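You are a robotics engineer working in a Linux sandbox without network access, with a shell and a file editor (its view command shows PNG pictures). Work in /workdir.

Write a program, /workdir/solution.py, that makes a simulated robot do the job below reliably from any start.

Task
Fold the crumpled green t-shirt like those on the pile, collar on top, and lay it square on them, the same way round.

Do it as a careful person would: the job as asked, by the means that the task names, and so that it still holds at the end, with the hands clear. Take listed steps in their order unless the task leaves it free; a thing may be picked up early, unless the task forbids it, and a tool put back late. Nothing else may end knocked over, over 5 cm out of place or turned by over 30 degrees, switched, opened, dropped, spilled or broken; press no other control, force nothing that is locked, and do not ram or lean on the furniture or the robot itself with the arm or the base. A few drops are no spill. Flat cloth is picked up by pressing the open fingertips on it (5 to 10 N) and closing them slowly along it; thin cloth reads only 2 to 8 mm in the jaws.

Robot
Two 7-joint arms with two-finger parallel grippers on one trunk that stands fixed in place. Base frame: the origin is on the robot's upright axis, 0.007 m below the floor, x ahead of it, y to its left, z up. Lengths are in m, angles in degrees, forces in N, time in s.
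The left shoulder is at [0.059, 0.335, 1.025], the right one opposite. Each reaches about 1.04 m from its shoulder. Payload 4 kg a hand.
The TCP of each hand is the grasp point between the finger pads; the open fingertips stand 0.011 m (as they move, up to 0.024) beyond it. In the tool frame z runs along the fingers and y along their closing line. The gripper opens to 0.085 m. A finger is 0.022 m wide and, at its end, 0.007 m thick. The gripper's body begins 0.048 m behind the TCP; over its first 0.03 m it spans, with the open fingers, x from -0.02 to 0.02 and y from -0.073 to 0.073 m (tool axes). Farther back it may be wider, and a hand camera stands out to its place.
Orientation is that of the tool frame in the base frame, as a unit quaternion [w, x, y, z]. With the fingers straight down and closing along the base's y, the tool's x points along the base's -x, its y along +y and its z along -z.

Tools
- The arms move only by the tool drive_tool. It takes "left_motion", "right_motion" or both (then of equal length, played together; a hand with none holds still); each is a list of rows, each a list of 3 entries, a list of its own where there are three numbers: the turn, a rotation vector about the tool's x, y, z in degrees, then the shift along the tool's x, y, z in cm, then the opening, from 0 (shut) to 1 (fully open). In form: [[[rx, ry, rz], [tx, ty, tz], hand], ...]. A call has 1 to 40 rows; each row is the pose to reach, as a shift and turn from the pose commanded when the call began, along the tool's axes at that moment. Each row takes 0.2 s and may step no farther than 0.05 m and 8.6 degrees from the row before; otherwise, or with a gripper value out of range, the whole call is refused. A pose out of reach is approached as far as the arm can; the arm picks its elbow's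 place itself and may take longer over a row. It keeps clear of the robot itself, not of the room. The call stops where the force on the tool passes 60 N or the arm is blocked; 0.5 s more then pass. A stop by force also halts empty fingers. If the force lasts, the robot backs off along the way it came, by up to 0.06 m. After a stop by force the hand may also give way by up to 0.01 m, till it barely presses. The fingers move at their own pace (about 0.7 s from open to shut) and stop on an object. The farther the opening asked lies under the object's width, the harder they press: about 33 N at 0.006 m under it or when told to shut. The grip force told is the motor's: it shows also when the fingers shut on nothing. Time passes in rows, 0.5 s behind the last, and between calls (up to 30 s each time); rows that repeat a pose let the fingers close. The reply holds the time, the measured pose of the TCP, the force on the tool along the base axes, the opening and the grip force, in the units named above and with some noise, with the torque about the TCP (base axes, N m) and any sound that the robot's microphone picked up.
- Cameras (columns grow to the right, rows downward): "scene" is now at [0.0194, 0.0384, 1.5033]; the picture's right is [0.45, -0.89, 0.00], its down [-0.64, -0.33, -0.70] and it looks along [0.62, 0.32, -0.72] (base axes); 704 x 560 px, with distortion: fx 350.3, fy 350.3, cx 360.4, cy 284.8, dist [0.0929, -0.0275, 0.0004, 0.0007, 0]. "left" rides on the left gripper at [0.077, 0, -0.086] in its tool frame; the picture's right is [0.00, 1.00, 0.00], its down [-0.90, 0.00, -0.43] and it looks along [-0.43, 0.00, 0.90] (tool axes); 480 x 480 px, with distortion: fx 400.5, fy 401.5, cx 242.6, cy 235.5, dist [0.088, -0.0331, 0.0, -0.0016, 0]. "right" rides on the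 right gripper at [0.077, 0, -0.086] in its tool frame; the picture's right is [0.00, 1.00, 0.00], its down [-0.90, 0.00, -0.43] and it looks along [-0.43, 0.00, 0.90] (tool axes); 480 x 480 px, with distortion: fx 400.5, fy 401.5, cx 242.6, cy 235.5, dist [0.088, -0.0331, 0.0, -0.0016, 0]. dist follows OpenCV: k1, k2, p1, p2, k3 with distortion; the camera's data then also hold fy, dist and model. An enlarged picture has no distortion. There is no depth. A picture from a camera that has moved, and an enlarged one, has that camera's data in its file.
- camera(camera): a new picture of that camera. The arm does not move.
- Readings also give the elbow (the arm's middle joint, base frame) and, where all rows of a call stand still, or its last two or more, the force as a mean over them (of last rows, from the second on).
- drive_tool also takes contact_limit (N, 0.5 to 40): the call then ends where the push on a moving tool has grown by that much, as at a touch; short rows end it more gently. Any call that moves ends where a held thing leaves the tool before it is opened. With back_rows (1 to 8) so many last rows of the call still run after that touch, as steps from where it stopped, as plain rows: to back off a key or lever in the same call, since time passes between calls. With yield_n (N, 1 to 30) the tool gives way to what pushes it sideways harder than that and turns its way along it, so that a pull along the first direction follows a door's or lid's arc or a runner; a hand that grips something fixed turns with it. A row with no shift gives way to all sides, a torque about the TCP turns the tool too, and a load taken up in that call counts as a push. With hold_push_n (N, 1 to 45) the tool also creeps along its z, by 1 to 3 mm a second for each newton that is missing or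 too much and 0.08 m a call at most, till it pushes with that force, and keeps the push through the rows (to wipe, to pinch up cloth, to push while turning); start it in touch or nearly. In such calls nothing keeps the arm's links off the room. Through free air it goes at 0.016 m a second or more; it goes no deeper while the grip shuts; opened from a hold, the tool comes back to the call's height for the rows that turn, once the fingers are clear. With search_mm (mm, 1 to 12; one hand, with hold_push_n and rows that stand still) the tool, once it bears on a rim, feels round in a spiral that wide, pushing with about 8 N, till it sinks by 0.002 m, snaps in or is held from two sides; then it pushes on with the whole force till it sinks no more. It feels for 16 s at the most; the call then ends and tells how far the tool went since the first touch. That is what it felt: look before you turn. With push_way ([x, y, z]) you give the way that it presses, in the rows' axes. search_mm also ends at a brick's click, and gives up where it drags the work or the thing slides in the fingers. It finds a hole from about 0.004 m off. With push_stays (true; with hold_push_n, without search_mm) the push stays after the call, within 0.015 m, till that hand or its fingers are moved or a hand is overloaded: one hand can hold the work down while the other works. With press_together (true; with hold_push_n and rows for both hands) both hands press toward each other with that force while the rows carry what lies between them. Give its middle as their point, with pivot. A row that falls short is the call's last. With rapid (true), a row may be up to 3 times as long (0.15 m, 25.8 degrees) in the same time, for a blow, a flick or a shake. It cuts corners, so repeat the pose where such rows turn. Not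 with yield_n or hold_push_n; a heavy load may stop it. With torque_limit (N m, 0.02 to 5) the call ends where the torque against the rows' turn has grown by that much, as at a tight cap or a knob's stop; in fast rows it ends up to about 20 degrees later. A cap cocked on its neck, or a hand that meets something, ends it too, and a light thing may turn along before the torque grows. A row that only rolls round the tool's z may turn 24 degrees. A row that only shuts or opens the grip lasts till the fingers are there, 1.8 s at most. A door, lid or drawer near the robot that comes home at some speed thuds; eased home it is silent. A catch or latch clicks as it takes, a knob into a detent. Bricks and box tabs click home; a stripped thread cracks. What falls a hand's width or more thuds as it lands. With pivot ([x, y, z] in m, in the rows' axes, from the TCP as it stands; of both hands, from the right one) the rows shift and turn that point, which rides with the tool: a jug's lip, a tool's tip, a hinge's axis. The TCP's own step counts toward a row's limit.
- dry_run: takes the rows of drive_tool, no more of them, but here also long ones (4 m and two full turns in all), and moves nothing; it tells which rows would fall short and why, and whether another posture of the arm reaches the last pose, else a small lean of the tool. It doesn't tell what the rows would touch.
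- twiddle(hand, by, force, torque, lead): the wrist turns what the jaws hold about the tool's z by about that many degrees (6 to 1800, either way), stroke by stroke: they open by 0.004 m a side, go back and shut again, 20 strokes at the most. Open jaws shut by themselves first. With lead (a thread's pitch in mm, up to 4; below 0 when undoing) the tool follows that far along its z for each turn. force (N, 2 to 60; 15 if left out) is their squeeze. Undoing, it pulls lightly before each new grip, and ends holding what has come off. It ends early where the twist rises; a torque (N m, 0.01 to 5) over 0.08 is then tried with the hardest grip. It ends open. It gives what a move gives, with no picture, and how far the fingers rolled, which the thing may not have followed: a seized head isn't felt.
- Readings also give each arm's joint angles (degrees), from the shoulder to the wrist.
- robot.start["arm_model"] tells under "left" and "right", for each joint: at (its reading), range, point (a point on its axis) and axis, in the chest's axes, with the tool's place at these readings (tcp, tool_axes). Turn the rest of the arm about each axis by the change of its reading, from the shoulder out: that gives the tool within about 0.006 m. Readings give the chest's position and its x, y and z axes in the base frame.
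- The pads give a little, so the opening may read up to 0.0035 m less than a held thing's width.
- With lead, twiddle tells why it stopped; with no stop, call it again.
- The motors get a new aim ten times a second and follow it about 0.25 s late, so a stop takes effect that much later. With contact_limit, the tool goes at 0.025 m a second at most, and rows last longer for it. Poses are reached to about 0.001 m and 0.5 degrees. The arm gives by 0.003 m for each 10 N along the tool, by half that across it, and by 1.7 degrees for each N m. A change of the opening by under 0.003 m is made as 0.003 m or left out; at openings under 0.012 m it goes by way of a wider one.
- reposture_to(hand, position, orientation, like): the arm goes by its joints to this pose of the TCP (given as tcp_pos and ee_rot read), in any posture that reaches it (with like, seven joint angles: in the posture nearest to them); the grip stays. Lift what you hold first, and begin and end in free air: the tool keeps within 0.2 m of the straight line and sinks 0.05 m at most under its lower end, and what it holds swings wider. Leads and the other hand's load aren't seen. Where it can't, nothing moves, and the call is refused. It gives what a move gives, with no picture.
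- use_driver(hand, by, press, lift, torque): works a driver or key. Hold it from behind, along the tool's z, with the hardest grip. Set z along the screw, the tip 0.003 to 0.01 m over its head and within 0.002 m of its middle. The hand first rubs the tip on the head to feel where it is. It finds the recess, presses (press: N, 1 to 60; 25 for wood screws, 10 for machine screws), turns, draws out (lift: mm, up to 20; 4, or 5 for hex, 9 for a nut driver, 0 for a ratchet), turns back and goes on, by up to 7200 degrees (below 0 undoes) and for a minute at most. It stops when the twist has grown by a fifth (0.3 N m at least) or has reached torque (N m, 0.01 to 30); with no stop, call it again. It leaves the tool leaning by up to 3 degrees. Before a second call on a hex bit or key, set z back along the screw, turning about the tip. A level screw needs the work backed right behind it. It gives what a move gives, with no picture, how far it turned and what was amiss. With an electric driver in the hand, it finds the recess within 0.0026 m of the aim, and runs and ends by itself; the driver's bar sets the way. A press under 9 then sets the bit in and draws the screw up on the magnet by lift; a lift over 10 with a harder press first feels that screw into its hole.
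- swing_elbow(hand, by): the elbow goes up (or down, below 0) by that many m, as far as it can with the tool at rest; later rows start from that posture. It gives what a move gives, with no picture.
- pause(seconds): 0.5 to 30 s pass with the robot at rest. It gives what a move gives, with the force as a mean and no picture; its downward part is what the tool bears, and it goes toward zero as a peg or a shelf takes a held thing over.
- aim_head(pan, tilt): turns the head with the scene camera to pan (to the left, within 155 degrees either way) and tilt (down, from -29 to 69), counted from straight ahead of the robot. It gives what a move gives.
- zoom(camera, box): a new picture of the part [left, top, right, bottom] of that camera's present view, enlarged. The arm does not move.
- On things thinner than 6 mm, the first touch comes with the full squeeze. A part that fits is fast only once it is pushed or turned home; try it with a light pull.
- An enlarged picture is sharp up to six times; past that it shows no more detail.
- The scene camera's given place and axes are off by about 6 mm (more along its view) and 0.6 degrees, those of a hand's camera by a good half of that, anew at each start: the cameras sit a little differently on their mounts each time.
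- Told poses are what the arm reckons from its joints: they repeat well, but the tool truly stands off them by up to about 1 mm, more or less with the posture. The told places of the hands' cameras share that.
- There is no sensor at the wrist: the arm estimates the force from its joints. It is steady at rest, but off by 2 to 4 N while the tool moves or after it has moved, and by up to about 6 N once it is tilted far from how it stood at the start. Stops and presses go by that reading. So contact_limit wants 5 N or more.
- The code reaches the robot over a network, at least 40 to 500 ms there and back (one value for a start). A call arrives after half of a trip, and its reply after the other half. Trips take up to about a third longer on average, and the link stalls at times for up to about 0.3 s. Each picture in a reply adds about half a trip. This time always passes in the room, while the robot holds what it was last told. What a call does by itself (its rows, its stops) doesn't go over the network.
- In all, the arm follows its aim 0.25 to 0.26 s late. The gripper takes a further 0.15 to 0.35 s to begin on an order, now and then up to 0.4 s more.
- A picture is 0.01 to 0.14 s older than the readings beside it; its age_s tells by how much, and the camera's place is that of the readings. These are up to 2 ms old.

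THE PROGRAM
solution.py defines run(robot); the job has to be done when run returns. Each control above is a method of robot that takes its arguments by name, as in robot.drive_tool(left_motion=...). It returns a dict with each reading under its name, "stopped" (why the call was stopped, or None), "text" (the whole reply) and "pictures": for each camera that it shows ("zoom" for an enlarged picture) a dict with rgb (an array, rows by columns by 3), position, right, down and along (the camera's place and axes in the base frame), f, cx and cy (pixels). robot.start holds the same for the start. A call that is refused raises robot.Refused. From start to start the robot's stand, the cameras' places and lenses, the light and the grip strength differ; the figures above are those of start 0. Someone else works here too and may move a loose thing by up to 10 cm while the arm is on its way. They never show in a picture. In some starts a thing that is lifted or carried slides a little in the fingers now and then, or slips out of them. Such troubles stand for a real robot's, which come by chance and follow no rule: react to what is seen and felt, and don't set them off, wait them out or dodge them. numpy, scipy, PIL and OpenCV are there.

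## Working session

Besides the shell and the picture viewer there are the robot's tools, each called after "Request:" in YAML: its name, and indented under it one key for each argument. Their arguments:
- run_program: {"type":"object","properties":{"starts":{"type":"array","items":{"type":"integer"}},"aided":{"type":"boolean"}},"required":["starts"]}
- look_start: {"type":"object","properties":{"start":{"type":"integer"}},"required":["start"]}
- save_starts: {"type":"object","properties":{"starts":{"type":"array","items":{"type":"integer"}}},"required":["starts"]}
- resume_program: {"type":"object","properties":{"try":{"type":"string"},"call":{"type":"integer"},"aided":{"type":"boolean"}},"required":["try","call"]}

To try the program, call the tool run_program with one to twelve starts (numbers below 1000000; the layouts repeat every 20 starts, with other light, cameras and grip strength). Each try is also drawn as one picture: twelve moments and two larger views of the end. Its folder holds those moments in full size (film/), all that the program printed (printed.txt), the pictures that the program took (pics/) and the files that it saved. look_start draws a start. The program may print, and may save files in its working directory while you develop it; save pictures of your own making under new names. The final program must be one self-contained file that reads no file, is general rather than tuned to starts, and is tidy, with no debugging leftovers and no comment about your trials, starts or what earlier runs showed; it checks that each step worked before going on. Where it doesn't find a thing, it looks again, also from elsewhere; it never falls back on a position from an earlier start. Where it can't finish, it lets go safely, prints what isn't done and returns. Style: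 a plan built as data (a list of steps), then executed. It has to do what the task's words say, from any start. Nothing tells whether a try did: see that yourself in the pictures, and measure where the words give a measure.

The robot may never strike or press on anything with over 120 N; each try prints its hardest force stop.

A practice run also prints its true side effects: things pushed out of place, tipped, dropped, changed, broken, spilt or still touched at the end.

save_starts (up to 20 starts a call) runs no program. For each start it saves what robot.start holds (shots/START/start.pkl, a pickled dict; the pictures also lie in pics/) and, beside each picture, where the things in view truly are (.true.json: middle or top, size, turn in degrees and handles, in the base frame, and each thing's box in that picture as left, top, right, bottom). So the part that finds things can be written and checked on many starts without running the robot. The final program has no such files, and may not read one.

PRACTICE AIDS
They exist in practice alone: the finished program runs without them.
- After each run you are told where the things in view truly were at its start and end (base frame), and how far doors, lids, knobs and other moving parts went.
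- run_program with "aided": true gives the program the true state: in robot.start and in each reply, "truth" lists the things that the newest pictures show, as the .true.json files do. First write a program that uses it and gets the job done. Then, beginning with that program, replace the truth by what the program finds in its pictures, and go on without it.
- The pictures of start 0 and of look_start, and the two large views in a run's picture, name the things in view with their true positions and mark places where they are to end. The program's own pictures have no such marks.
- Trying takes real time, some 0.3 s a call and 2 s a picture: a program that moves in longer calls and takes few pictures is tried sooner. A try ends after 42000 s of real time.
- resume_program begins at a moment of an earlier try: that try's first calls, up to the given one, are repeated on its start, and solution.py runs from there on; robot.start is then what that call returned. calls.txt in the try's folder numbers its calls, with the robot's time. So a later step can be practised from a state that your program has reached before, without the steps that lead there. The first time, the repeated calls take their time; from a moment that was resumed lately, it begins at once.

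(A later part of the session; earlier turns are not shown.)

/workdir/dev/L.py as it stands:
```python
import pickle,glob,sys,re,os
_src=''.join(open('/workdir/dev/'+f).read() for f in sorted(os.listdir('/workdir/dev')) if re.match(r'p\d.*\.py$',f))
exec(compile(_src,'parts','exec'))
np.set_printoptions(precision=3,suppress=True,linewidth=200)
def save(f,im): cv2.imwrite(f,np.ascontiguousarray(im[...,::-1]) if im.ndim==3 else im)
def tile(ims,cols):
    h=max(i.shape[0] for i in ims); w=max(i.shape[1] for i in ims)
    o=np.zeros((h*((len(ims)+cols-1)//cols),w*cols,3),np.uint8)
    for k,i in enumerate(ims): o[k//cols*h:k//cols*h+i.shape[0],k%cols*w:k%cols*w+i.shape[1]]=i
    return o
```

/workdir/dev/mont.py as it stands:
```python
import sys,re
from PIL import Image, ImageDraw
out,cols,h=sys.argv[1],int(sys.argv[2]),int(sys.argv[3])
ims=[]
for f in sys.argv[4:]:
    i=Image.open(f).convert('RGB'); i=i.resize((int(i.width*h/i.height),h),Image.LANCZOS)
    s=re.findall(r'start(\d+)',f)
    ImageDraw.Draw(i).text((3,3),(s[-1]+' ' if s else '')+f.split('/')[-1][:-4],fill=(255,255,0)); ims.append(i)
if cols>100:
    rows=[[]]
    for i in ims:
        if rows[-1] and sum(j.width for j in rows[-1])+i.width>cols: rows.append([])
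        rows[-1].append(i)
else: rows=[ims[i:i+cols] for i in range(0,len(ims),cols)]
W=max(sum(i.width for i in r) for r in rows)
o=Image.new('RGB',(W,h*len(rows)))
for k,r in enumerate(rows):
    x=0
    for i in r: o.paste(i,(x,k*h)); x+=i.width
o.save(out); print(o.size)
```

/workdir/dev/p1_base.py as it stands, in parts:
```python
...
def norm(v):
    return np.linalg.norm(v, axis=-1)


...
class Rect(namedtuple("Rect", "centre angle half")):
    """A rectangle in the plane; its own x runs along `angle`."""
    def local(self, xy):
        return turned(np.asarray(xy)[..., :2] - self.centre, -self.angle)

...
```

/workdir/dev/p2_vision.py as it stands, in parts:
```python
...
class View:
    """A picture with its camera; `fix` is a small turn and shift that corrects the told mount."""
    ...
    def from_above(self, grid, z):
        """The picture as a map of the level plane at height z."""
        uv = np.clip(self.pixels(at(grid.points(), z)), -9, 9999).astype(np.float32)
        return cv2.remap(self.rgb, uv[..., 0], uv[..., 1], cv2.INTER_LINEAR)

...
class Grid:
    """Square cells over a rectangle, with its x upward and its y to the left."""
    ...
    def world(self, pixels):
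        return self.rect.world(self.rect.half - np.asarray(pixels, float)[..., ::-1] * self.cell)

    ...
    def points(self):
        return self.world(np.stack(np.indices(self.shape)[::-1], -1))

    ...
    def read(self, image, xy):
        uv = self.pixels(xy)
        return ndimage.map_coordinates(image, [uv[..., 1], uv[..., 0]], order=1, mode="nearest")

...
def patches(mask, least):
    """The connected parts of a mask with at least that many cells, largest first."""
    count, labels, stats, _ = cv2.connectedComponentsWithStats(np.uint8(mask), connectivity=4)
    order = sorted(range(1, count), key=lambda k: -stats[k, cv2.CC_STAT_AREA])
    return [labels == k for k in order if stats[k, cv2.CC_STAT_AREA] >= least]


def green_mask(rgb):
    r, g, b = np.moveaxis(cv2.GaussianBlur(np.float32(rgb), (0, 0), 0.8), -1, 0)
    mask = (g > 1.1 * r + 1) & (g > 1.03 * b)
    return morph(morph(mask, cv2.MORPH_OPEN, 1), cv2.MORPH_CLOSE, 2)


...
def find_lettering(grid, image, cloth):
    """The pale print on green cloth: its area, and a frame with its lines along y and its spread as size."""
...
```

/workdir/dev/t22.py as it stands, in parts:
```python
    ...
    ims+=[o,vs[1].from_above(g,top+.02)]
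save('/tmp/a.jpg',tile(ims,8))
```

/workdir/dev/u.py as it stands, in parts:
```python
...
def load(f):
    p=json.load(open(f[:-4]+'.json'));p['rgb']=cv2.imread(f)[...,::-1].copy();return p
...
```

```bash
cd /workdir/dev; cat p4_cell.py; sed -n 1,250p p3_arms.py
```

```text
# ---------------------------------------------------------------- planning what two hands carry

FREE, CARRY, DRAPE, GENTLE = 0.5, 0.24, 0.17, 0.1
PINCH_GAP = 0.04
HANGING = 0.54  # held this high by any point, the shirt is clear of the table
STEEPEST = 51
SQUARELY, ROUGHLY, ANY_WAY = 24, 72, 90

# order: the hands on the first and the second spot.
Grip = namedtuple("Grip", "cost order poses")
# A way of laying cloth down, in a frame of its own. way: the two held points at each stage, with their heights
# over the table. cover: where the cloth ends. tilt: how far the fingers lean toward the cloth at the end.
# later: roughly how awkward the next step is, for an array of frames. fits: whether it can be done, for one frame.
Lay = namedtuple("Lay", "way cover speed tilt later fits", defaults=(None, lambda frame: True))
Carry = namedtuple("Carry", "grip legs frame lay")
Lane = namedtuple("Lane", "cost start end")


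def drape_way(held, trail, length, drag, end=0.012):
    """Stages that lay hanging cloth down foot first; it comes to lie along `trail` from the two held points."""
    stages = ((length + drag + 0.01, length + 0.025), (drag + 0.03, end + 0.02), (0.0, end))
    return np.array([at(held + trail * back, height) for back, height in stages])


def skew(pairs):
    """By what angle pairs of points, the left hand's first, are turned from lying side by side before the robot."""
    return np.abs(wrap(bearing(pairs[..., 0, :] - pairs[..., 1, :]) - outward(pairs.mean(-2)) - 90))


def skew_cost(pairs):
    """How awkward it is for the arms that one hand stands behind the other."""
    angle = skew(pairs)
    return (0.002 * angle ** 2 + 0.7 * np.maximum(angle - 55, 0)) * 0.35 / norm(pairs[..., 0, :] - pairs[..., 1, :])


def swing_to(grip, pair):
    """By how much the hands turn together from a grip to a pair of points."""
    first, second = (grip.poses[hand].tip for hand in grip.order)
    return wrap(bearing(pair[..., 0, :] - pair[..., 1, :]) - bearing(first - second))


class Planner:
    """Chooses grips, and places to lay cloth down, on a table at height z with one area to keep off."""

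    def __init__(self, table, z, keep_off):
        self.table, self.z, self.keep_off = table, z, keep_off

    def room(self, xy):
        return np.minimum(self.table.depth(xy), -self.keep_off.depth(xy))

    def lane(self, hand):
        """The best free stretch along which a hand can trail the shirt, so that both hands reach its foot."""
        ends, other = Grid(self.table, 0.02).points().reshape(-1, 1, 1, 2), OTHER[hand]
        back, lengths = -SIDE[hand] * toward(np.arange(30.0, 151, 5))[:, None], np.array([0.58, 0.53, 0.48])
        starts, feet, parked = ends + lengths[:, None] * back, ends + 0.45 * back, park_pose(other).tip[:2]
        cost = (500 * (lengths[0] - lengths) + lean_needed(hand, ends, self.z) + lean_needed(other, feet, self.z)
                + 0.4 * lean_needed(hand, starts, self.z + HANGING + 0.08, most=90)
                + 0.2 * lean_needed(hand, feet, self.z, most=STEEPEST))
        for weight, wanted, space in ((3000, 0.1, self.room(ends)), (3000, 0.11, self.room((ends + feet) / 2)),
                                      (3000, 0.15, self.room(feet)), (3000, 0.24, norm(starts - parked)),
                                      (600, 0.33, norm(feet - parked)), (600, 0.48, norm(ends - ARM_AXIS[hand])),
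                                      (600, 0.44, norm(feet - ARM_AXIS[other])), (300, 0.12, self.table.depth(starts))):
            cost = cost + weight * np.maximum(wanted - space, 0)
        best = np.unravel_index(np.argmin(cost), cost.shape)
        return Lane(cost[best], starts[best], ends[best[0], 0, 0])

    def pinch_poses(self, hand, spot, line, play, gap):
        """Poses that put both fingertips on a spot and shut them across `line`, give or take `play` degrees.

        There is one list, easiest first, for each way round that the hand can stand."""
        arm, tip = float(azimuth(hand, spot)), at(spot, self.z)
        leans = np.arange(-27.0, STEEPEST + 1, 3.0)
        if play == ANY_WAY:
            ways = [[(roll, 0.0) for roll in (0.0, -35.0, 35.0, -70.0, 70.0)]]
        else:
            ways = [[(wrap(line - arm + back) + askew, askew) for askew in range(-play, play + 1, 12)]
                    for back in (0, 180)]
        lists = []
        for rolls in ways:
            found = []
            for roll, askew in rolls:
                heading = arm + roll
                fine = leans[(strain(hand, tip, leans[:, None] * toward(heading)) == 0) & (abs(roll) < WRIST_ROLL)]
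                found += [(abs(lean) + 0.1 * abs(roll) + 1.3 * abs(askew), Pose(tip, heading, lean * toward(heading), gap))
                          for lean in fine[(fine - min(fine, key=abs, default=0.0)) % 9 == 0]]
            lists.append(sorted(found, key=lambda option: option[0])[:12])
        return [found for found in lists if found]

    def grips(self, spots, play, gap=PINCH_GAP, orders=(HANDS, HANDS[::-1])):
        """The different ways in which the two hands can pinch two spots with the arms apart, easiest first."""
        line, grips = float(bearing(spots[1] - spots[0])), []
        for order in orders:
            for options in product(*(self.pinch_poses(hand, spot, line, play, gap) for hand, spot in zip(order, spots))):
                a, b = (np.array([body_balls(hand, pose) for _, pose in own]) for hand, own in zip(order, options))
                space = (norm(a[:, None, :, None] - b[:, None]) - BODY_RADII[:, None] - BODY_RADII).min((2, 3))
                costs = np.add.outer(*([cost for cost, _ in own] for own in options)) + 600 * np.maximum(0.04 - space, 0)
                i, j = np.unravel_index(np.argmin(costs + OUT_OF_REACH * (space < 0.015)), costs.shape)
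                if space[i, j] >= 0.015:
                    grips.append(Grip(costs[i, j], order, dict(zip(order, (options[0][i][1], options[1][j][1])))))
        return sorted(grips, key=lambda grip: grip.cost)

    def grip_costs(self, pairs, play):
        """Roughly how awkward pairs of spots are to pinch, the first of each by the left hand."""
        line, cost = bearing(pairs[..., 0, :] - pairs[..., 1, :]), skew_cost(pairs)
        for k, hand in enumerate(HANDS):
            spot = pairs[..., k, :] + 0.02 * unit(pairs[..., k, :] - ARM_AXIS[hand])
            off = np.abs(wrap(line - azimuth(hand, spot), 180.0)) * (play != ANY_WAY)
            cost = cost + np.min([lean_needed(hand, spot, self.z, np.maximum(off - askew, 0), STEEPEST) + 1.3 * askew
                                  for askew in range(0, play, 18)], 0)
        return cost

    def lay_costs(self, order, lay, frames):
        """How awkward a lay is in each of many frames."""
        room = self.room(frames.each(lay.cover)).min(-1)
        cost = 400 * np.maximum(0.05 - room, 0) + 8000 * np.maximum(0.015 - room, 0) + lay.later(frames)
        ways = np.stack([frames.each(lay.way[:, order.index(hand)]) for hand in HANDS], -2)
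        for k, hand in enumerate(HANDS):
            cost = cost + 300 * np.maximum(0.42 - norm(ways[..., k, :] - ARM_AXIS[hand]).min(-1), 0)
            for stage, height in enumerate(lay.way[:, k, 2]):
                weight, most = (0.7, STEEPEST) if height < 0.08 else (0.25, 96)
                cost = cost + weight * lean_needed(hand, ways[..., stage, k, :], self.z + height, most=most)
        return cost + skew_cost(ways[..., [0, -1], :, :]).sum(-1)

    def leg(self, order, tips, headings, leans, speed):
        """A leg to two points with the arms apart; None if they can't get there."""
        poses = kept_apart({hand: Pose(*parts, 0.0) for hand, *parts in zip(order, tips, headings, leans)})
        if clearance(poses) > 0.013 and all(self.can_take(hand, pose) for hand, pose in poses.items()):
            return {**poses, "speed": speed}
        return None

    def lay_legs(self, order, headings, lay, frame):
        way = at(frame.world(lay.way[..., :2]), self.z + lay.way[..., 2])
        tilt, legs = lay.tilt * unit((way[-2] - way[-1]).mean(0)[:2]), []
        for stage in reversed(range(len(way))):
            legs.insert(0, self.leg(order, way[stage], headings, [tilt * (stage >= len(way) - 2)] * 2, lay.speed))
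            if legs[0] is None:
                return None
        return legs

    def legs(self, grip, rise, lay, frame):
        """From a grip up by `rise`, over with the hands turning as one, and along the lay; None if the arms can't."""
        start, headings, leans, _ = (np.array(part) for part in zip(*(grip.poses[hand] for hand in grip.order)))
        goal = at(frame.world(lay.way[0, :, :2]), self.z + lay.way[0, :, 2])
        swing = swing_to(grip, goal)
        laying = self.lay_legs(grip.order, headings + swing, lay, frame)
        if laying is None:
            return None
        while norm(rise[:2]) > 0.01 and any(lean_needed(hand, tip, tip[2]) > 70
                                            for hand, tip in zip(grip.order, start + rise)):
            rise = rise * [0.6, 0.6, 1.0]
        marks = [(start + 0.15 * rise, 0.0, GENTLE), (start + rise, 0.0, CARRY)]
        for share, speed in ((0.25, CARRY), (0.5, CARRY), (0.7, CARRY), (0.88, DRAPE)):
            middle = (1 - share) * (start.mean(0) + rise) + share * goal.mean(0)
            span = (1 - share) * norm(start[0] - start[1]) + share * norm(goal[0, :2] - goal[1, :2])
            half = at(span / 2 * toward(bearing(start[0] - start[1]) + share * swing), 0.0)
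            marks.append(([middle + half, middle - half], share, speed))
        lifting = [self.leg(grip.order, tips, headings + share * swing, (1 - share) * turned(leans, share * swing), speed)
                   for tips, share, speed in marks]
        settling = [{**laying[0], "speed": 0.06}, {**laying[0], "rows": 2}]
        return lifting + settling + laying[1:] if all(lifting) and stay_apart(lifting + laying) else None

    def can_take(self, hand, pose):
        return (strain(hand, pose.tip, pose.lean) < 0.002 and abs(pose.heading - azimuth(hand, pose.tip)) < WRIST_ROLL + 5
                and (body_balls(hand, pose)[:, 2] - BODY_RADII)[2:].min() > self.z + 0.004)

    def carry(self, grips, rise, lays):
        """The grip, the place and the legs that do one of the lays with most ease; None if none can be done."""
        places = Grid(self.table, 0.025).points().reshape(-1, 2)
        farther = np.maximum(*(norm(places - axis) for axis in ARM_AXIS.values()))
        places, trials = places[(self.room(places) > 0.02) & (farther < 1.2)], []
        for order, lay in product(sorted({grip.order for grip in grips}), lays):
            turns = np.arange(-80.0, 105.0, 8.0) + 90.0 * SIDE[order[0]] - bearing(np.subtract(*lay.way[0]))
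            origins = places[:, None] - turned(lay.way[-1, :, :2].mean(0), turns)
            costs = self.lay_costs(order, lay, Rect(origins, turns, None))
            ends = origins[:, :, None, None] + turned(lay.way[[0, -1], :, :2], turns[:, None, None])
            for grip in (grip for grip in grips if grip.order == order):
                swing = swing_to(grip, ends)
                rolls = [np.abs(grip.poses[hand].heading + swing - azimuth(hand, ends[..., k, :]))
                         for k, hand in enumerate(order)]
                turning = 0.06 * np.abs(swing) + 3 * np.maximum(np.maximum(*rolls) - WRIST_ROLL + 15, 0)
                trials.append((grip, lay, origins, turns, costs + grip.cost + turning.max(-1)))
        for _ in range(60 if trials else 0):
            grip, lay, origins, turns, costs = min(trials, key=lambda trial: trial[-1].min())
            i, j = np.unravel_index(np.argmin(costs), costs.shape)
            frame = Rect(origins[i, j], turns[j], None)
            legs = self.room(frame.world(lay.cover)).min() > 0 and self.legs(grip, rise, lay, frame)
            if legs and lay.fits(frame):
                LOG("plan", _, "cost %.0f" % costs[i, j], "skew", -80 + 8 * j, grip.order, "tilt", lay.tilt, "grip %.0f" % grip.cost)  # dbg
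                return Carry(grip, legs, frame, lay)
            if _ < 2: LOG("rejected cost %.0f" % costs[i, j], -80 + 8 * j, "room %.3f" % self.room(frame.world(lay.cover)).min(), bool(legs))  # dbg
            costs[norm(places - places[i]) < 0.07, j] += OUT_OF_REACH
            costs[:, max(j - 1, 0):j + 2] += 4
        return None


# ---------------------------------------------------------------- arms

ARM_AXIS = {"left": np.array([0.06, 0.33]), "right": np.array([0.06, -0.33])}
SHOULDER_Z = 1.025
UPPER_ARM, FOREARM, WRIST_TO_TIP = 0.4208, 0.3143, 0.3335
TIP_BEYOND_TCP = 0.024
CAMERA_FROM_TIP = np.array([0.077, 0.0, -0.11])
FULL_GAP = 0.085
WRIST_NEAR, WRIST_FAR, WRIST_BEND, WRIST_ROLL = 0.29, 0.718, 108.0, 140.0
OUT_OF_REACH = 500.0

# tip: the end of the shut fingers. heading: where the camera's side points. lean: the way and
# the angle by which the fingers point off the vertical. gap: the opening in m.
Pose = namedtuple("Pose", "tip heading lean gap")


def finger_axis(lean):
    angle = np.radians(norm(lean))
    return at(unit(lean) * np.sin(angle)[..., None], -np.cos(angle))


def tool_turn(pose):
    return (Rotation.from_rotvec([pose.lean[1], -pose.lean[0], 0.0], degrees=True)
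            * Rotation.from_euler("xz", [180.0, pose.heading], degrees=True))


def pose_of(tip, turn, gap):
    axis = turn.apply(UP)
    lean = unit(axis[:2]) * np.degrees(np.arccos(np.clip(-axis[2], -1, 1)))
    upright = Rotation.from_rotvec([lean[1], -lean[0], 0.0], degrees=True).inv() * turn
    return Pose(tip, float(bearing(upright.apply([1.0, 0, 0]))), lean, gap)


def azimuth(hand, xy):
    """The direction of the arm's plane when its hand is over xy."""
    return bearing(np.asarray(xy)[..., :2] - ARM_AXIS[hand])


def arm_shape(hand, tip, lean):
    """Elbow and wrist with the elbow up, the wrist's distance from the shoulder and its bend."""
    axis = finger_axis(lean)
    wrist = tip - WRIST_TO_TIP * axis
    shoulder = at(ARM_AXIS[hand], SHOULDER_Z)
    out = wrist - shoulder
    span = norm(out)
    rise = np.arccos(np.clip((UPPER_ARM ** 2 + span ** 2 - FOREARM ** 2) / (2 * UPPER_ARM * span), -1, 1))
    slope = np.arctan2(out[..., 2], norm(out[..., :2])) + rise
    elbow = shoulder + UPPER_ARM * at(unit(out[..., :2]) * np.cos(slope)[..., None], np.sin(slope))
    bend = np.degrees(np.arccos(np.clip(np.sum(unit(wrist - elbow) * axis, -1), -1, 1)))
    return elbow, wrist, span, bend


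def strain(hand, tip, lean):
    """By how many m a pose lies outside what the arm does with ease."""
    _, _, span, bend = arm_shape(hand, tip, lean)
    return (np.maximum(span - WRIST_FAR, 0) + np.maximum(WRIST_NEAR - span, 0)
            + 0.004 * np.maximum(bend - WRIST_BEND, 0))


def within_reach(hand, pose):
    """The pose with the least added lean that lets the arm reach it."""
    if strain(hand, pose.tip, pose.lean) == 0:
        return pose
    extra = np.arange(-60.0, 105.0, 0.5)
    leans = pose.lean + extra[:, None] * toward(azimuth(hand, pose.tip))
    return pose._replace(lean=leans[np.argmin(strain(hand, pose.tip, leans) + 3e-4 * np.abs(extra))])


@lru_cache(maxsize=None)
def least_leans(z, most):
    """By distance in cm and by the lean's angle to the arm's plane in 5 degree steps: the least lean that reaches."""
    radii, leans = np.arange(0.0, 1.2, 0.01)[:, None], np.arange(0.0, most + 1, 3.0)
    tips = at(ARM_AXIS["left"] + radii[..., None, None] * toward(0.0), z)
    fine = strain("left", tips, leans[:, None] * toward(np.arange(0.0, 91, 5))[:, None]) == 0
    return np.where(fine.any(-1) & (radii > 0.3), leans[fine.argmax(-1)], OUT_OF_REACH)


def lean_needed(hand, xy, z, off=0.0, most=96):
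    """The lean that reaching over xy at height z takes, if it is `off` degrees out of the arm's plane."""
    radius = np.minimum(np.int32(norm(np.asarray(xy)[..., :2] - ARM_AXIS[hand]) * 100 + 1), 119)
    return least_leans(round(float(z), 2), most)[radius, np.int32(off / 5 + 0.5)]


# Balls (x, y, z from the tip in the tool's axes, and radius) that cover gripper, cameras and wrist.
HAND_BALLS = np.array([[0, 0, -0.015, 0.02], [0, 0, -0.05, 0.03], [0, 0.025, -0.09, 0.035],
                       [0, -0.025, -0.09, 0.035], [0, 0, -0.14, 0.045], [0.077, 0, -0.115, 0.025],
                       [-0.05, 0, -0.13, 0.03], [0.055, 0.02, -0.185, 0.035], [0.055, -0.02, -0.185, 0.035],
                       [0, 0, -0.2, 0.042], [0, 0, -0.26, 0.045], [0, 0, -0.33, 0.06]])
BODY_RADII = np.r_[HAND_BALLS[:, 3], np.full(12, 0.065)]


def body_balls(hand, pose):
    """The middles of the balls that cover hand and arm."""
    elbow, wrist, _, _ = arm_shape(hand, pose.tip, pose.lean)
    links = np.vstack([np.linspace(at(ARM_AXIS[hand], SHOULDER_Z), elbow, 6), np.linspace(elbow, wrist, 6)])
    return np.vstack([pose.tip + tool_turn(pose).apply(HAND_BALLS[:, :3]), links])


def clearance(poses):
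    """The free space between the two arms."""
    a, b = (body_balls(hand, poses[hand]) for hand in HANDS)
    return float(np.min(norm(a[:, None] - b) - BODY_RADII[:, None] - BODY_RADII))


def outward(xy):
    """The direction halfway between those of the two arms."""
    return (azimuth("left", xy) + azimuth("right", xy)) / 2


def kept_apart(poses):
    """Both poses in reach, with the wrists leaned away from each other as far as the arms need."""
    poses = {hand: within_reach(hand, pose) for hand, pose in poses.items()}
    for _ in range(7):
        if not -0.08 < clearance(poses) < 0.028:
            break
        poses = max(({**poses, hand: within_reach(hand, pose._replace(lean=pose.lean + step))}
                     for hand, pose in poses.items()
                     for step in 8 * toward(bearing(poses[OTHER[hand]].tip - pose.tip) + np.array([-60, 0, 60]))),
                    key=clearance)
    return poses


def between(hand, start, end, share, swing):
    """A pose on the way from one to another: straight, or swung round the arm's upright axis."""
    tip = start.tip + share * (end.tip - start.tip)
    if swing:
        a, b = start.tip[:2] - ARM_AXIS[hand], end.tip[:2] - ARM_AXIS[hand]
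        angle, radius = bearing(a) + share * (bearing(b) - bearing(a)), norm(a) + share * (norm(b) - norm(a))
        tip = at(ARM_AXIS[hand] + radius * toward(angle), tip[2])
    first, last = (azimuth(hand, p.tip) + wrap(p.heading - azimuth(hand, p.tip)) for p in (start, end))
    lean = sum(weight * turned(p.lean, azimuth(hand, tip) - azimuth(hand, p.tip))
               for weight, p in ((1 - share, start), (share, end)))
    return Pose(tip, first + share * (last - first), lean, end.gap)


def stay_apart(legs):
    """Whether the arms also keep clear of each other on the way from each of the legs to the next."""
    return all(clearance({hand: within_reach(hand, between(hand, start[hand], end[hand], share, False)) for hand in HANDS})
               > 0.007 for start, end in zip(legs, legs[1:]) for share in (0.25, 0.5, 0.75))


def shifted(pose, by, **changes):
    return pose._replace(tip=pose.tip + by, **changes)


def park_pose(hand):
    tip = at(ARM_AXIS[hand] + 0.4 * toward(62.0 * SIDE[hand]), 1.03)
    return Pose(tip, float(azimuth(hand, tip)), np.zeros(2), 0.05)


class Arms:
    """Moves the hands through poses given in the base frame."""

    def __init__(self, robot):
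        self.robot = robot
        self.state = robot.start
        self.pose = {hand: self.measured(hand, FULL_GAP) for hand in HANDS}

    def call(self, control, **arguments):
        reply = getattr(self.robot, control)(**arguments)
        if "left_tcp_pos" in reply:
            self.state = reply
        return reply

    def measured(self, hand, gap):
        w, x, y, z = self.state[hand + "_ee_rot"]
        turn = Rotation.from_quat([x, y, z, w])
        return pose_of(self.state[hand + "_tcp_pos"] + TIP_BEYOND_TCP * turn.apply(UP), turn, gap)

    def locate(self, *hands):
        """Takes the measured place of the fingertips as the one that later moves start from."""
        for hand in hands:
            self.pose[hand] = self.pose[hand]._replace(tip=self.measured(hand, 0.0).tip)

    def width(self, hand):
        return self.state[hand + "_width"]

    def force(self, hand):
        return np.array(self.state[hand + "_wrist_force"], float)

    def rows(self, legs, speed, swing):
        """Poses 0.2 s apart along legs, each leg a dict of the poses that it ends in."""
        hands = [hand for hand in HANDS if any(hand in leg for leg in legs)]
        now, rows = {hand: self.pose[hand] for hand in hands}, []
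        for leg in legs:
            goal = {hand: leg.get(hand, now[hand]) for hand in hands}
            pace = leg.get("speed", speed)

            def on_way(share):
                return {hand: within_reach(hand, between(hand, now[hand], goal[hand], share, swing))
                        for hand in hands}

            shares = np.linspace(0, 1, 13)
            marks = [on_way(share) for share in shares]
            effort = np.zeros(len(shares) - 1) + 1e-6
            for hand in hands:
                turns = Rotation.concatenate([tool_turn(mark[hand]) for mark in marks])
                angles = np.degrees((turns[:-1].inv() * turns[1:]).magnitude())
                steps = norm(np.diff([mark[hand].tip for mark in marks], axis=0))
                effort = np.maximum.reduce([effort, steps / (0.2 * pace), angles / max(6.5, 28 * pace)])
            run = np.r_[0, np.cumsum(effort)]
            count = max(int(np.ceil(run[-1])), leg.get("rows", 1))
            rows += [on_way(share) for share in np.interp(np.linspace(0, run[-1], count + 1)[1:], run, shares)]
            now = goal
        return rows

    def least_clearance(self, rows):
        return min(clearance({**self.pose, **row}) for row in rows[::-2])

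    def move(self, *legs, speed=0.22, swing=False, **options):
        """Runs the legs; tells whether a touch that was asked for ended them."""
        rows = self.rows(legs, speed, swing)
        if self.least_clearance(rows) < min(0.005, clearance(self.pose) - 0.005):
            raise Setback("the arms would be in each other's way")
        for first in range(0, len(rows), 40):
            part, motions, rapid = rows[first:first + 40], {}, False
            for hand in part[0]:
                poses = [self.pose[hand]] + [row[hand] for row in part]
                turns = Rotation.concatenate([tool_turn(pose) for pose in poses])
                places = [pose.tip for pose in poses] - TIP_BEYOND_TCP * turns.apply(UP)
                tcp, turn = places[0], turns[0]
                rapid |= bool(norm(np.diff(places, axis=0)).max() > 0.0495
                              or np.degrees((turns[:-1].inv() * turns[1:]).magnitude()).max() > 8.4)
                motions[hand + "_motion"] = [
                    [spin.tolist(), shift.tolist(), min(float(row[hand].gap / FULL_GAP), 1.0)] for spin, shift, row in
                    zip((turn.inv() * turns[1:]).as_rotvec(degrees=True), 100 * turn.inv().apply(places[1:] - tcp), part)]
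            stopped = self.call("drive_tool", **motions, **options, **({"rapid": True} if rapid else {}))["stopped"]
            for hand, pose in part[-1].items():
                reached = self.measured(hand, pose.gap)
                astray = np.degrees((tool_turn(pose).inv() * tool_turn(reached)).magnitude())
                short = (norm(reached.tip - pose.tip) > 0.012 or astray > 4) and norm(self.force(hand)) < 8
                self.pose[hand] = reached if stopped or short else pose
            if stopped and "contact_limit" not in options:
                raise Setback("a move was stopped: " + stopped)
            if stopped:
                return True
        return False

    def straighten(self, hand):
        """Parks an arm with the elbow up and the wrist in the middle of its range."""
        pose = park_pose(hand)
        x, y, z, w = (float(v) for v in tool_turn(pose).as_quat())
        self.call("reposture_to", hand=hand, position=(pose.tip + TIP_BEYOND_TCP * UP).tolist(),
                  orientation=[w, x, y, z], like=[-SIDE[hand] * pose.heading, 13, 0, 90, 0, 77, 0])
        self.pose[hand] = self.measured(hand, self.pose[hand].gap)
```

```bash
cd /workdir/dev; cat > zz.py <<'EOF'
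import glob,re,sys,collections,numpy as np
D=collections.defaultdict(list)
for f in sorted(glob.glob('/workdir/runs/%s*/log.txt'%sys.argv[1])):
    s=f.split('start')[1].split('/')[0]
    for l in open(f):
        m=re.match(r'zig (.*?) nearC (.*) w \[',l)
        if m: D[m[1]].append((s,[int(x) for x in re.findall(r'-?\d+',m[2])]))
for k,v in D.items():
    print(k); print('   start',' '.join('%5s'%s for s,_ in v))
    for n,i in (('farC',5),('farW',7),('h',10)): print('   %-5s'%n,' '.join('%5d'%a[i] for _,a in v),' | med %d'%np.median([a[i] for _,a in v]))
EOF
python zz.py 015
```

```text
(-0.037, 0, 0.03, 0, 0)
   start     0     1    12    14    16    19     2     3     5     7
   farC    -91   -79  -104   -86   -98   -91   -79  -106   -87   -88  | med -89
   farW    -63   -71  -108   -66   -83   -90   -68  -108   -93   -89  | med -86
   h        46    34    37    38    35    43    32    42    30    50  | med 37
(-0.037, 0, 0.055, 0, 0)
   start     0    12    14    16     2     3     7
   farC    -98  -113   -96  -115   -95   -97   -94  | med -97
   farW    -65  -114   -64  -103   -86  -104   -79  | med -86
   h        41    37    39    29    34    33    47  | med 37
(-0.06, 0, 0, 0, 0)
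   start     0     1    12    14    16    19     2     3     5     7
   farC    -91  -100  -135  -104  -110   -98  -109  -106   -99   -57  | med -102
   farW   -112   -88  -101   -60   -80  -104   -94  -119  -111   -33  | med -97
   h        42    38    31    43    30    43    31    33    29    56  | med 35
(-0.01, 0.0, 0.075, 0, 0)
   start     0    12    14    16    19     2     3     5     7
   farC    -92  -101   -91  -100   -78   -88  -103   -79   -85  | med -91
   farW    -59   -81   -54   -77   -73   -79   -92   -85   -86  | med -79
   h        50    43    43    32    43    37    47    32    32  | med 43
(-0.037, 0, 0.02, 0.025, 0)
   start     0     1    12    14    16    19     2     3     5     7
   farC    -93   -82   -99   -71  -107   -64   -89   -98   -80   -96  | med -91
   farW    -71   -72  -101   -60   -77   -56   -89  -113   -92   -86  | med -81
   h        43    33    45    43    31    47    37    39    31    43  | med 41
(-0.05, 0.04, 0.02, 0, 0.02)
   start     0    12    14    16    19     2     3     5     7
   farC    -91  -102   -90   -98   -84   -89  -104   -82   -96  | med -91
   farW    -86  -104   -70   -77   -82   -83  -105   -91   -91  | med -86
   h        42    44    37    31    39    32    41    29    40  | med 39
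(-0.037, 0, 0, 0, 0)
   start     0     1    12    14    16    19     3     5     7
   farC    -88   -71   -96   -78  -109   -82   -95   -80   -71  | med -82
   farW    -56   -74  -106   -58   -66   -92  -100   -95   -94  | med -92
   h        45    46    45    41    33    44    42    29    55  | med 44
(-0.037, 0, 0.04, 0, 0)
   start     0     1    12    14    16    19     2     3     5     7
   farC   -100   -97  -105   -99  -110   -85   -97  -101   -87   -64  | med -98
   farW    -62  -105  -115   -56   -83   -52   -86  -118   -93   -48  | med -84
   h        46    33    31    42    36    43    32    36    30    51  | med 36
```

```bash
cd /workdir/dev; cat > t23.py <<'EOF'
from L import *
rows=[]
for d in sorted(glob.glob('/workdir/runs/01[57]_*')):
    c=sorted(glob.glob(d+'/d*_crease.jpg')); s=sorted(glob.glob(d+'/d*_side.jpg'))
    if not c or not s: continue
    c=[x for x in c if os.path.basename(x)<os.path.basename(s[0])][-1]
    log=open(d+'/log.txt').read(); i=log.index('\nfinal '); side=int(re.findall(r'side (-?1) \(',log[:i])[-1])
    hs=[int(x) for x in re.findall(r'(?:zig|final).* h (\d+)',log)]; h=np.median(hs)
    im=cv2.imread(c)[...,::-1].astype(float); G=im[...,1]/np.median(im[...,1][green_mask(im)])
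    n=os.path.basename(c)[1:4]; pic,fix,area,z,tr,pile=pickle.load(open(d+'/k%s_look.pkl'%n,'rb')); v=View(pic,fix)
    g=Grid(Rect(*area),.0015); I=v.from_above(g,z+.012); m=patches(green_mask(I),5000); m=min(m,key=lambda p:norm(g.points()[p].mean(0)-area[0])); let=find_lettering(g,I,m).frame
    neck=np.array(tr['shirt']['neck'][:2]); a=let.angle+180*(let.local(neck)[0]<0)
    g=Grid(Rect(Rect(let.centre,a,None).world([0,-side*.07]),a,np.array([.14,.19])),.0009); I=v.from_above(g,z+.012); G=I[...,1]/np.median(I[...,1][green_mask(I)])
    o=np.uint8(np.clip((G-.4)*230,0,255))[...,None].repeat(3,-1); o[~green_mask(I)]=(120,80,40); o=o[:,::side].copy()
    cv2.putText(o,d.split('/')[-1].replace('_start','/')+' h%d s%d'%(h,side),(5,20),0,.7,(255,255,0),2); rows.append((h,o))
rows.sort(key=lambda r:r[0]); save('/tmp/a.jpg',tile([o for _,o in rows],5))
EOF
python t23.py
```

```text
(no output)
```

View /tmp/a.jpg

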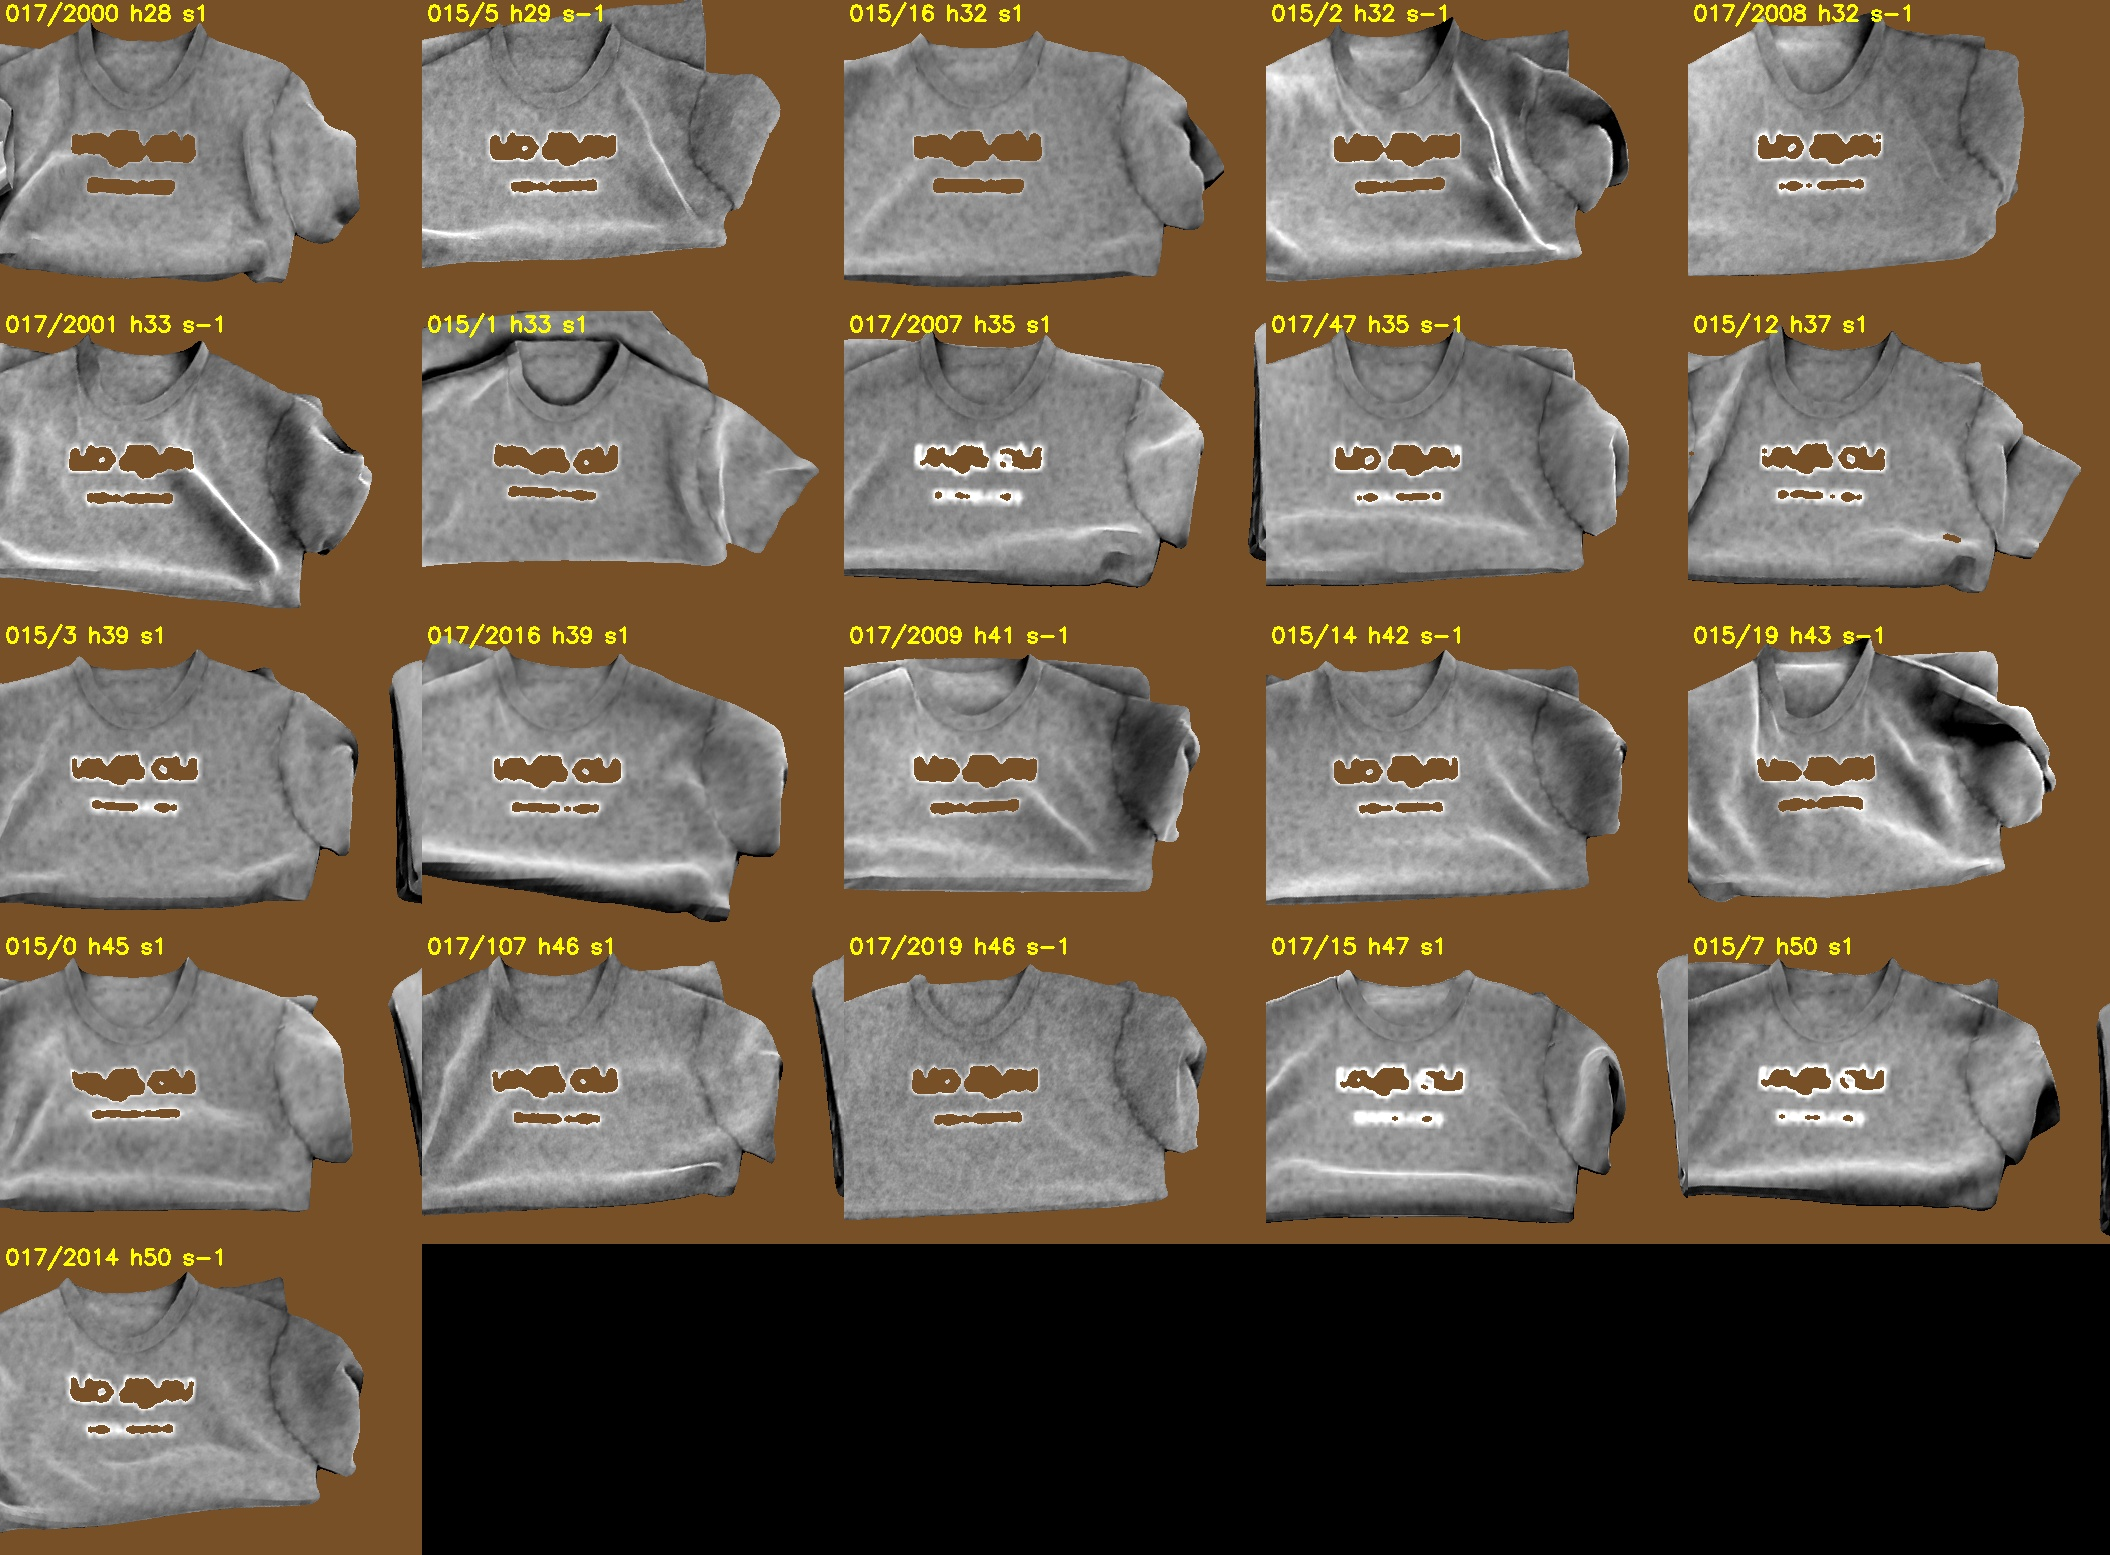

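```bash
cd /workdir/dev; grep -H -E "pat" ../runs/015_*/log.txt | sed 's/.*start//; s/.log.txt//; s/nearC.*farW/farW/; s/neck.*h/h/' | awk -F: '{a[$1]=a[$1] " | " $2} END{for(k in a) print k, a[k]}' | sed 's/pat down to 0.0//g; s/ pat//g' | cut -c1-200
python - <<'EOF'
import cv2,numpy as np,glob
from L import tile
ims=[]
for f,box in (('017_start15',(.45,.4,.85,.8)),('017_start2014',(.2,.45,.62,.87)),('017_start2019',(.18,.42,.6,.84)),('017_start2009',(.22,.45,.64,.87)),('017_start47',(.18,.42,.6,.84)),('017_start2008',(.18,.42,.6,.84)),('015_start14',(.2,.45,.62,.87)),('015_start19',(.18,.42,.6,.84))):
    im=cv2.imread(sorted(glob.glob('../runs/%s/d*_side.jpg'%f))[0]); h,w=im.shape[:2]
    c=im[int(box[1]*h):int(box[3]*h),int(box[0]*w):int(box[2]*w)]; c=cv2.resize(c,(500,400),interpolation=cv2.INTER_CUBIC)
    g=c[...,1].astype(float); g=np.uint8(np.clip((g/np.percentile(g,90))**.7*230,0,255))[...,None].repeat(3,-1).copy(); cv2.putText(g,f,(5,20),0,.7,(0,0,255),2); ims.append(g)
cv2.imwrite('/tmp/a.jpg',tile(ims,4))
EOF
```

```text
0  | before farW [-108  -64] h 46 | 15 | 18 | 10 | after farW [-104  -68] h 38 | 10 | 10 | after farW [-105  -67] h 38
1  | before farW [-101 -106] h 31 | 13 | 10 | 13 | after farW [-100 -107] h 31 | 13 | 10 | after farW [-100 -107] h 29
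2  | before farW [-112  -86] h 31 | 13 | 13 | 10 | after farW [-110  -88] h 28 | 13 | 14 | after farW [-110  -88] h 28
3  | before farW [ -78 -119] h 35 | 10 | 10 | 14 | after farW [ -78 -119] h 33 | 10 | 10 | after farW [ -78 -119] h 32
5  | before farW [-99 -95] h 29 | 10 | 10 | 10 | after farW [-99 -95] h 28 | 10 | 10 | after farW [-99 -95] h 28
7  | before farW [-158  -46] h 51 | 15 | 10 | 10 | after farW [-158  -47] h 47 | 10 | 10 | after farW [-158  -47] h 48
12  | before farW [-101 -111] h 32 | 10 | 15 | 10 | after farW [ -93 -115] h 31 | 10 | 10 | after farW [ -93 -115] h 31
14  | before farW [-118  -57] h 42 | 10 | 10 | 10 | after farW [-118  -66] h 38 | 10 | 10 | after farW [-118  -65] h 38
16  | before farW [-99 -84] h 35 | 15 | 18 | 17 | after farW [-92 -93] h 33 | 10 | 10 | after farW [-92 -93] h 32
19  | before farW [-126  -53] h 42 | 10 | 10 | 09 | after farW [-116  -65] h 40 | 10 | 10 | after farW [-116  -65] h 39
```

View /tmp/a.jpg

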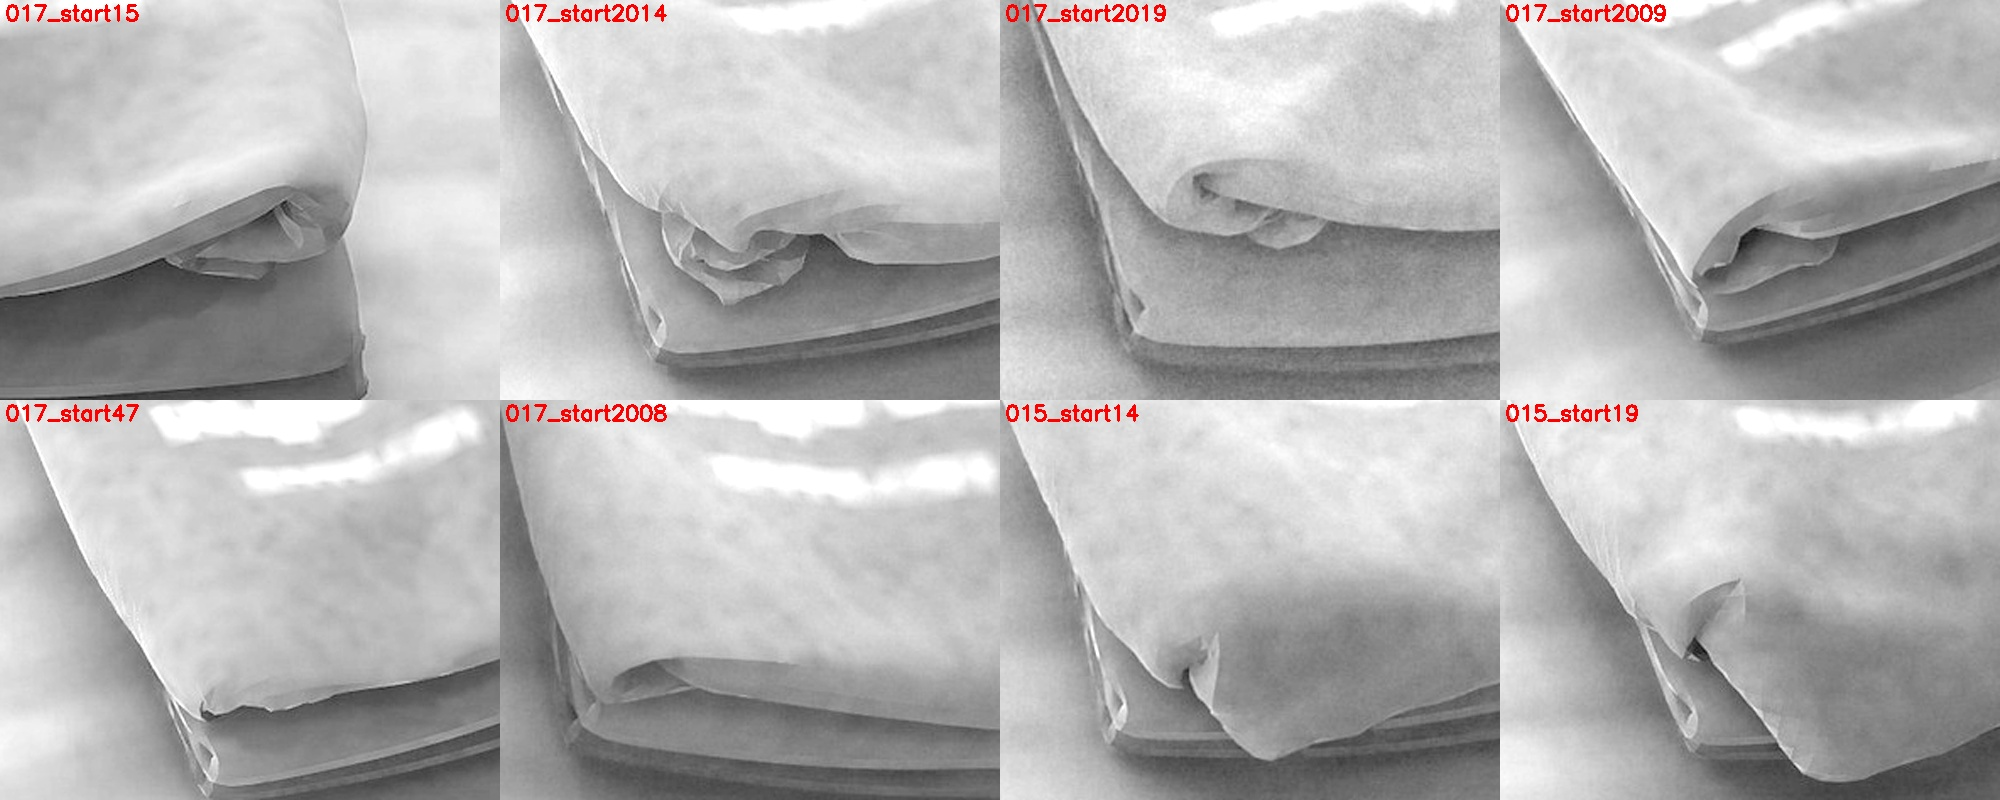

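```bash
cd /workdir/dev; d=../runs/017_start2003; grep -E "^(STEP|match|flat|holds|hold |plan|SETB|rejec)" $d/log.txt | cut -c1-250; python mont.py /tmp/b.jpg 7 300 $(ls $d/d*_{heap,rope,open,air}.jpg | sort)
```

```text
STEP find the shirt and the pile 0.0
STEP have the shirt lie clear of the pile 45.0
STEP spread the shirt face up 45.0
match 0.42 up 0 cover 0.27
plan 0 cost 130 skew -16 ('left', 'right') tilt 0.0 grip 0
match 0.40 up 0 cover 0.51
plan 0 cost 126 skew -16 ('left', 'right') tilt 0.0 grip 0
match 1.01 up 1 cover 0.74
flat? [0.038 0.001] [0.119 0.026] [ True  True  True  True]
holds [('top', 0.018, array([0.013, 0.005]), array([ 0.19, -0.19])), ('hem', 0.268, array([0.176, 0.047]), array([ 0.15, -0.15])), ('side', 0.221, array([0.02 , 0.176]), array([0.23, 0.15])), ('side', 0.078, array([0.006, 0.047]), array([-0.23, -0.15
hold top
rejected cost 227 -24 room 0.018 False
rejected cost 236 -24 room 0.018 False
hold side
plan 0 cost 126 skew -16 ('left', 'right') tilt 0.0 grip 0
match 0.81 up 1 cover 0.66
flat? [0.007 0.086] [0.051 0.153] [ True  True  True  True]
holds [('top', 0.018, array([0.007, 0.01 ]), array([ 0.19, -0.19])), ('hem', 0.306, array([0.046, 0.215]), array([ 0.15, -0.15])), ('side', 0.076, array([0.005, 0.046]), array([0.23, 0.15])), ('side', 0.244, array([0.003, 0.215]), array([-0.23, -0.15
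hold top
rejected cost 474 48 room 0.022 False
rejected cost 488 48 room 0.022 False
hold side
plan 0 cost 321 skew -48 ('left', 'right') tilt 0.0 grip 6
match 1.09 up 1 cover 0.79
flat? [0.001 0.015] [0.063 0.093] [ True  True  True  True]
holds [('top', 0.014, array([0.009, 0.005]), array([ 0.19, -0.19])), ('hem', 0.203, array([0.043, 0.115]), array([ 0.15, -0.15])), ('side', 0.101, array([0.008, 0.043]), array([0.23, 0.15])), ('side', 0.172, array([0.007, 0.115]), array([-0.23, -0.15
hold top
hold side
plan 0 cost 316 skew -48 ('left', 'right') tilt 0.0 grip 39
match 1.27 up 1 cover 0.84
flat? [0.003 0.006] [0.045 0.075] [ True  True  True  True]
holds [('top', 0.014, array([0.008, 0.005]), array([ 0.19, -0.19])), ('hem', 0.179, array([0.035, 0.099]), array([ 0.15, -0.15])), ('side', 0.143, array([0.033, 0.035]), array([0.23, 0.15])), ('side', 0.18, array([0.006, 0.099]), array([-0.23, -0.15]
hold top
hold side
plan 0 cost 313 skew -48 ('left', 'right') tilt 0.0 grip 36
match 1.33 up 1 cover 0.86
flat? [0.002 0.007] [0.027 0.061] [ True  True  True  True]
holds [('top', 0.013, array([0.007, 0.006]), array([ 0.19, -0.19])), ('hem', 0.172, array([0.034, 0.094]), array([ 0.15, -0.15])), ('side', 0.164, array([0.03 , 0.034]), array([0.23, 0.15])), ('side', 0.197, array([0.003, 0.094]), array([-0.23, -0.15
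hold top
hold side
plan 0 cost 313 skew -48 ('left', 'right') tilt 0.0 grip 36
match 1.27 up 1 cover 0.86
flat? [0.002 0.008] [0.009 0.047] [ True  True  True  True]
plan 0 cost 125 skew -8 ('left', 'right') tilt 0.0 grip 0
(2409, 1200)
```

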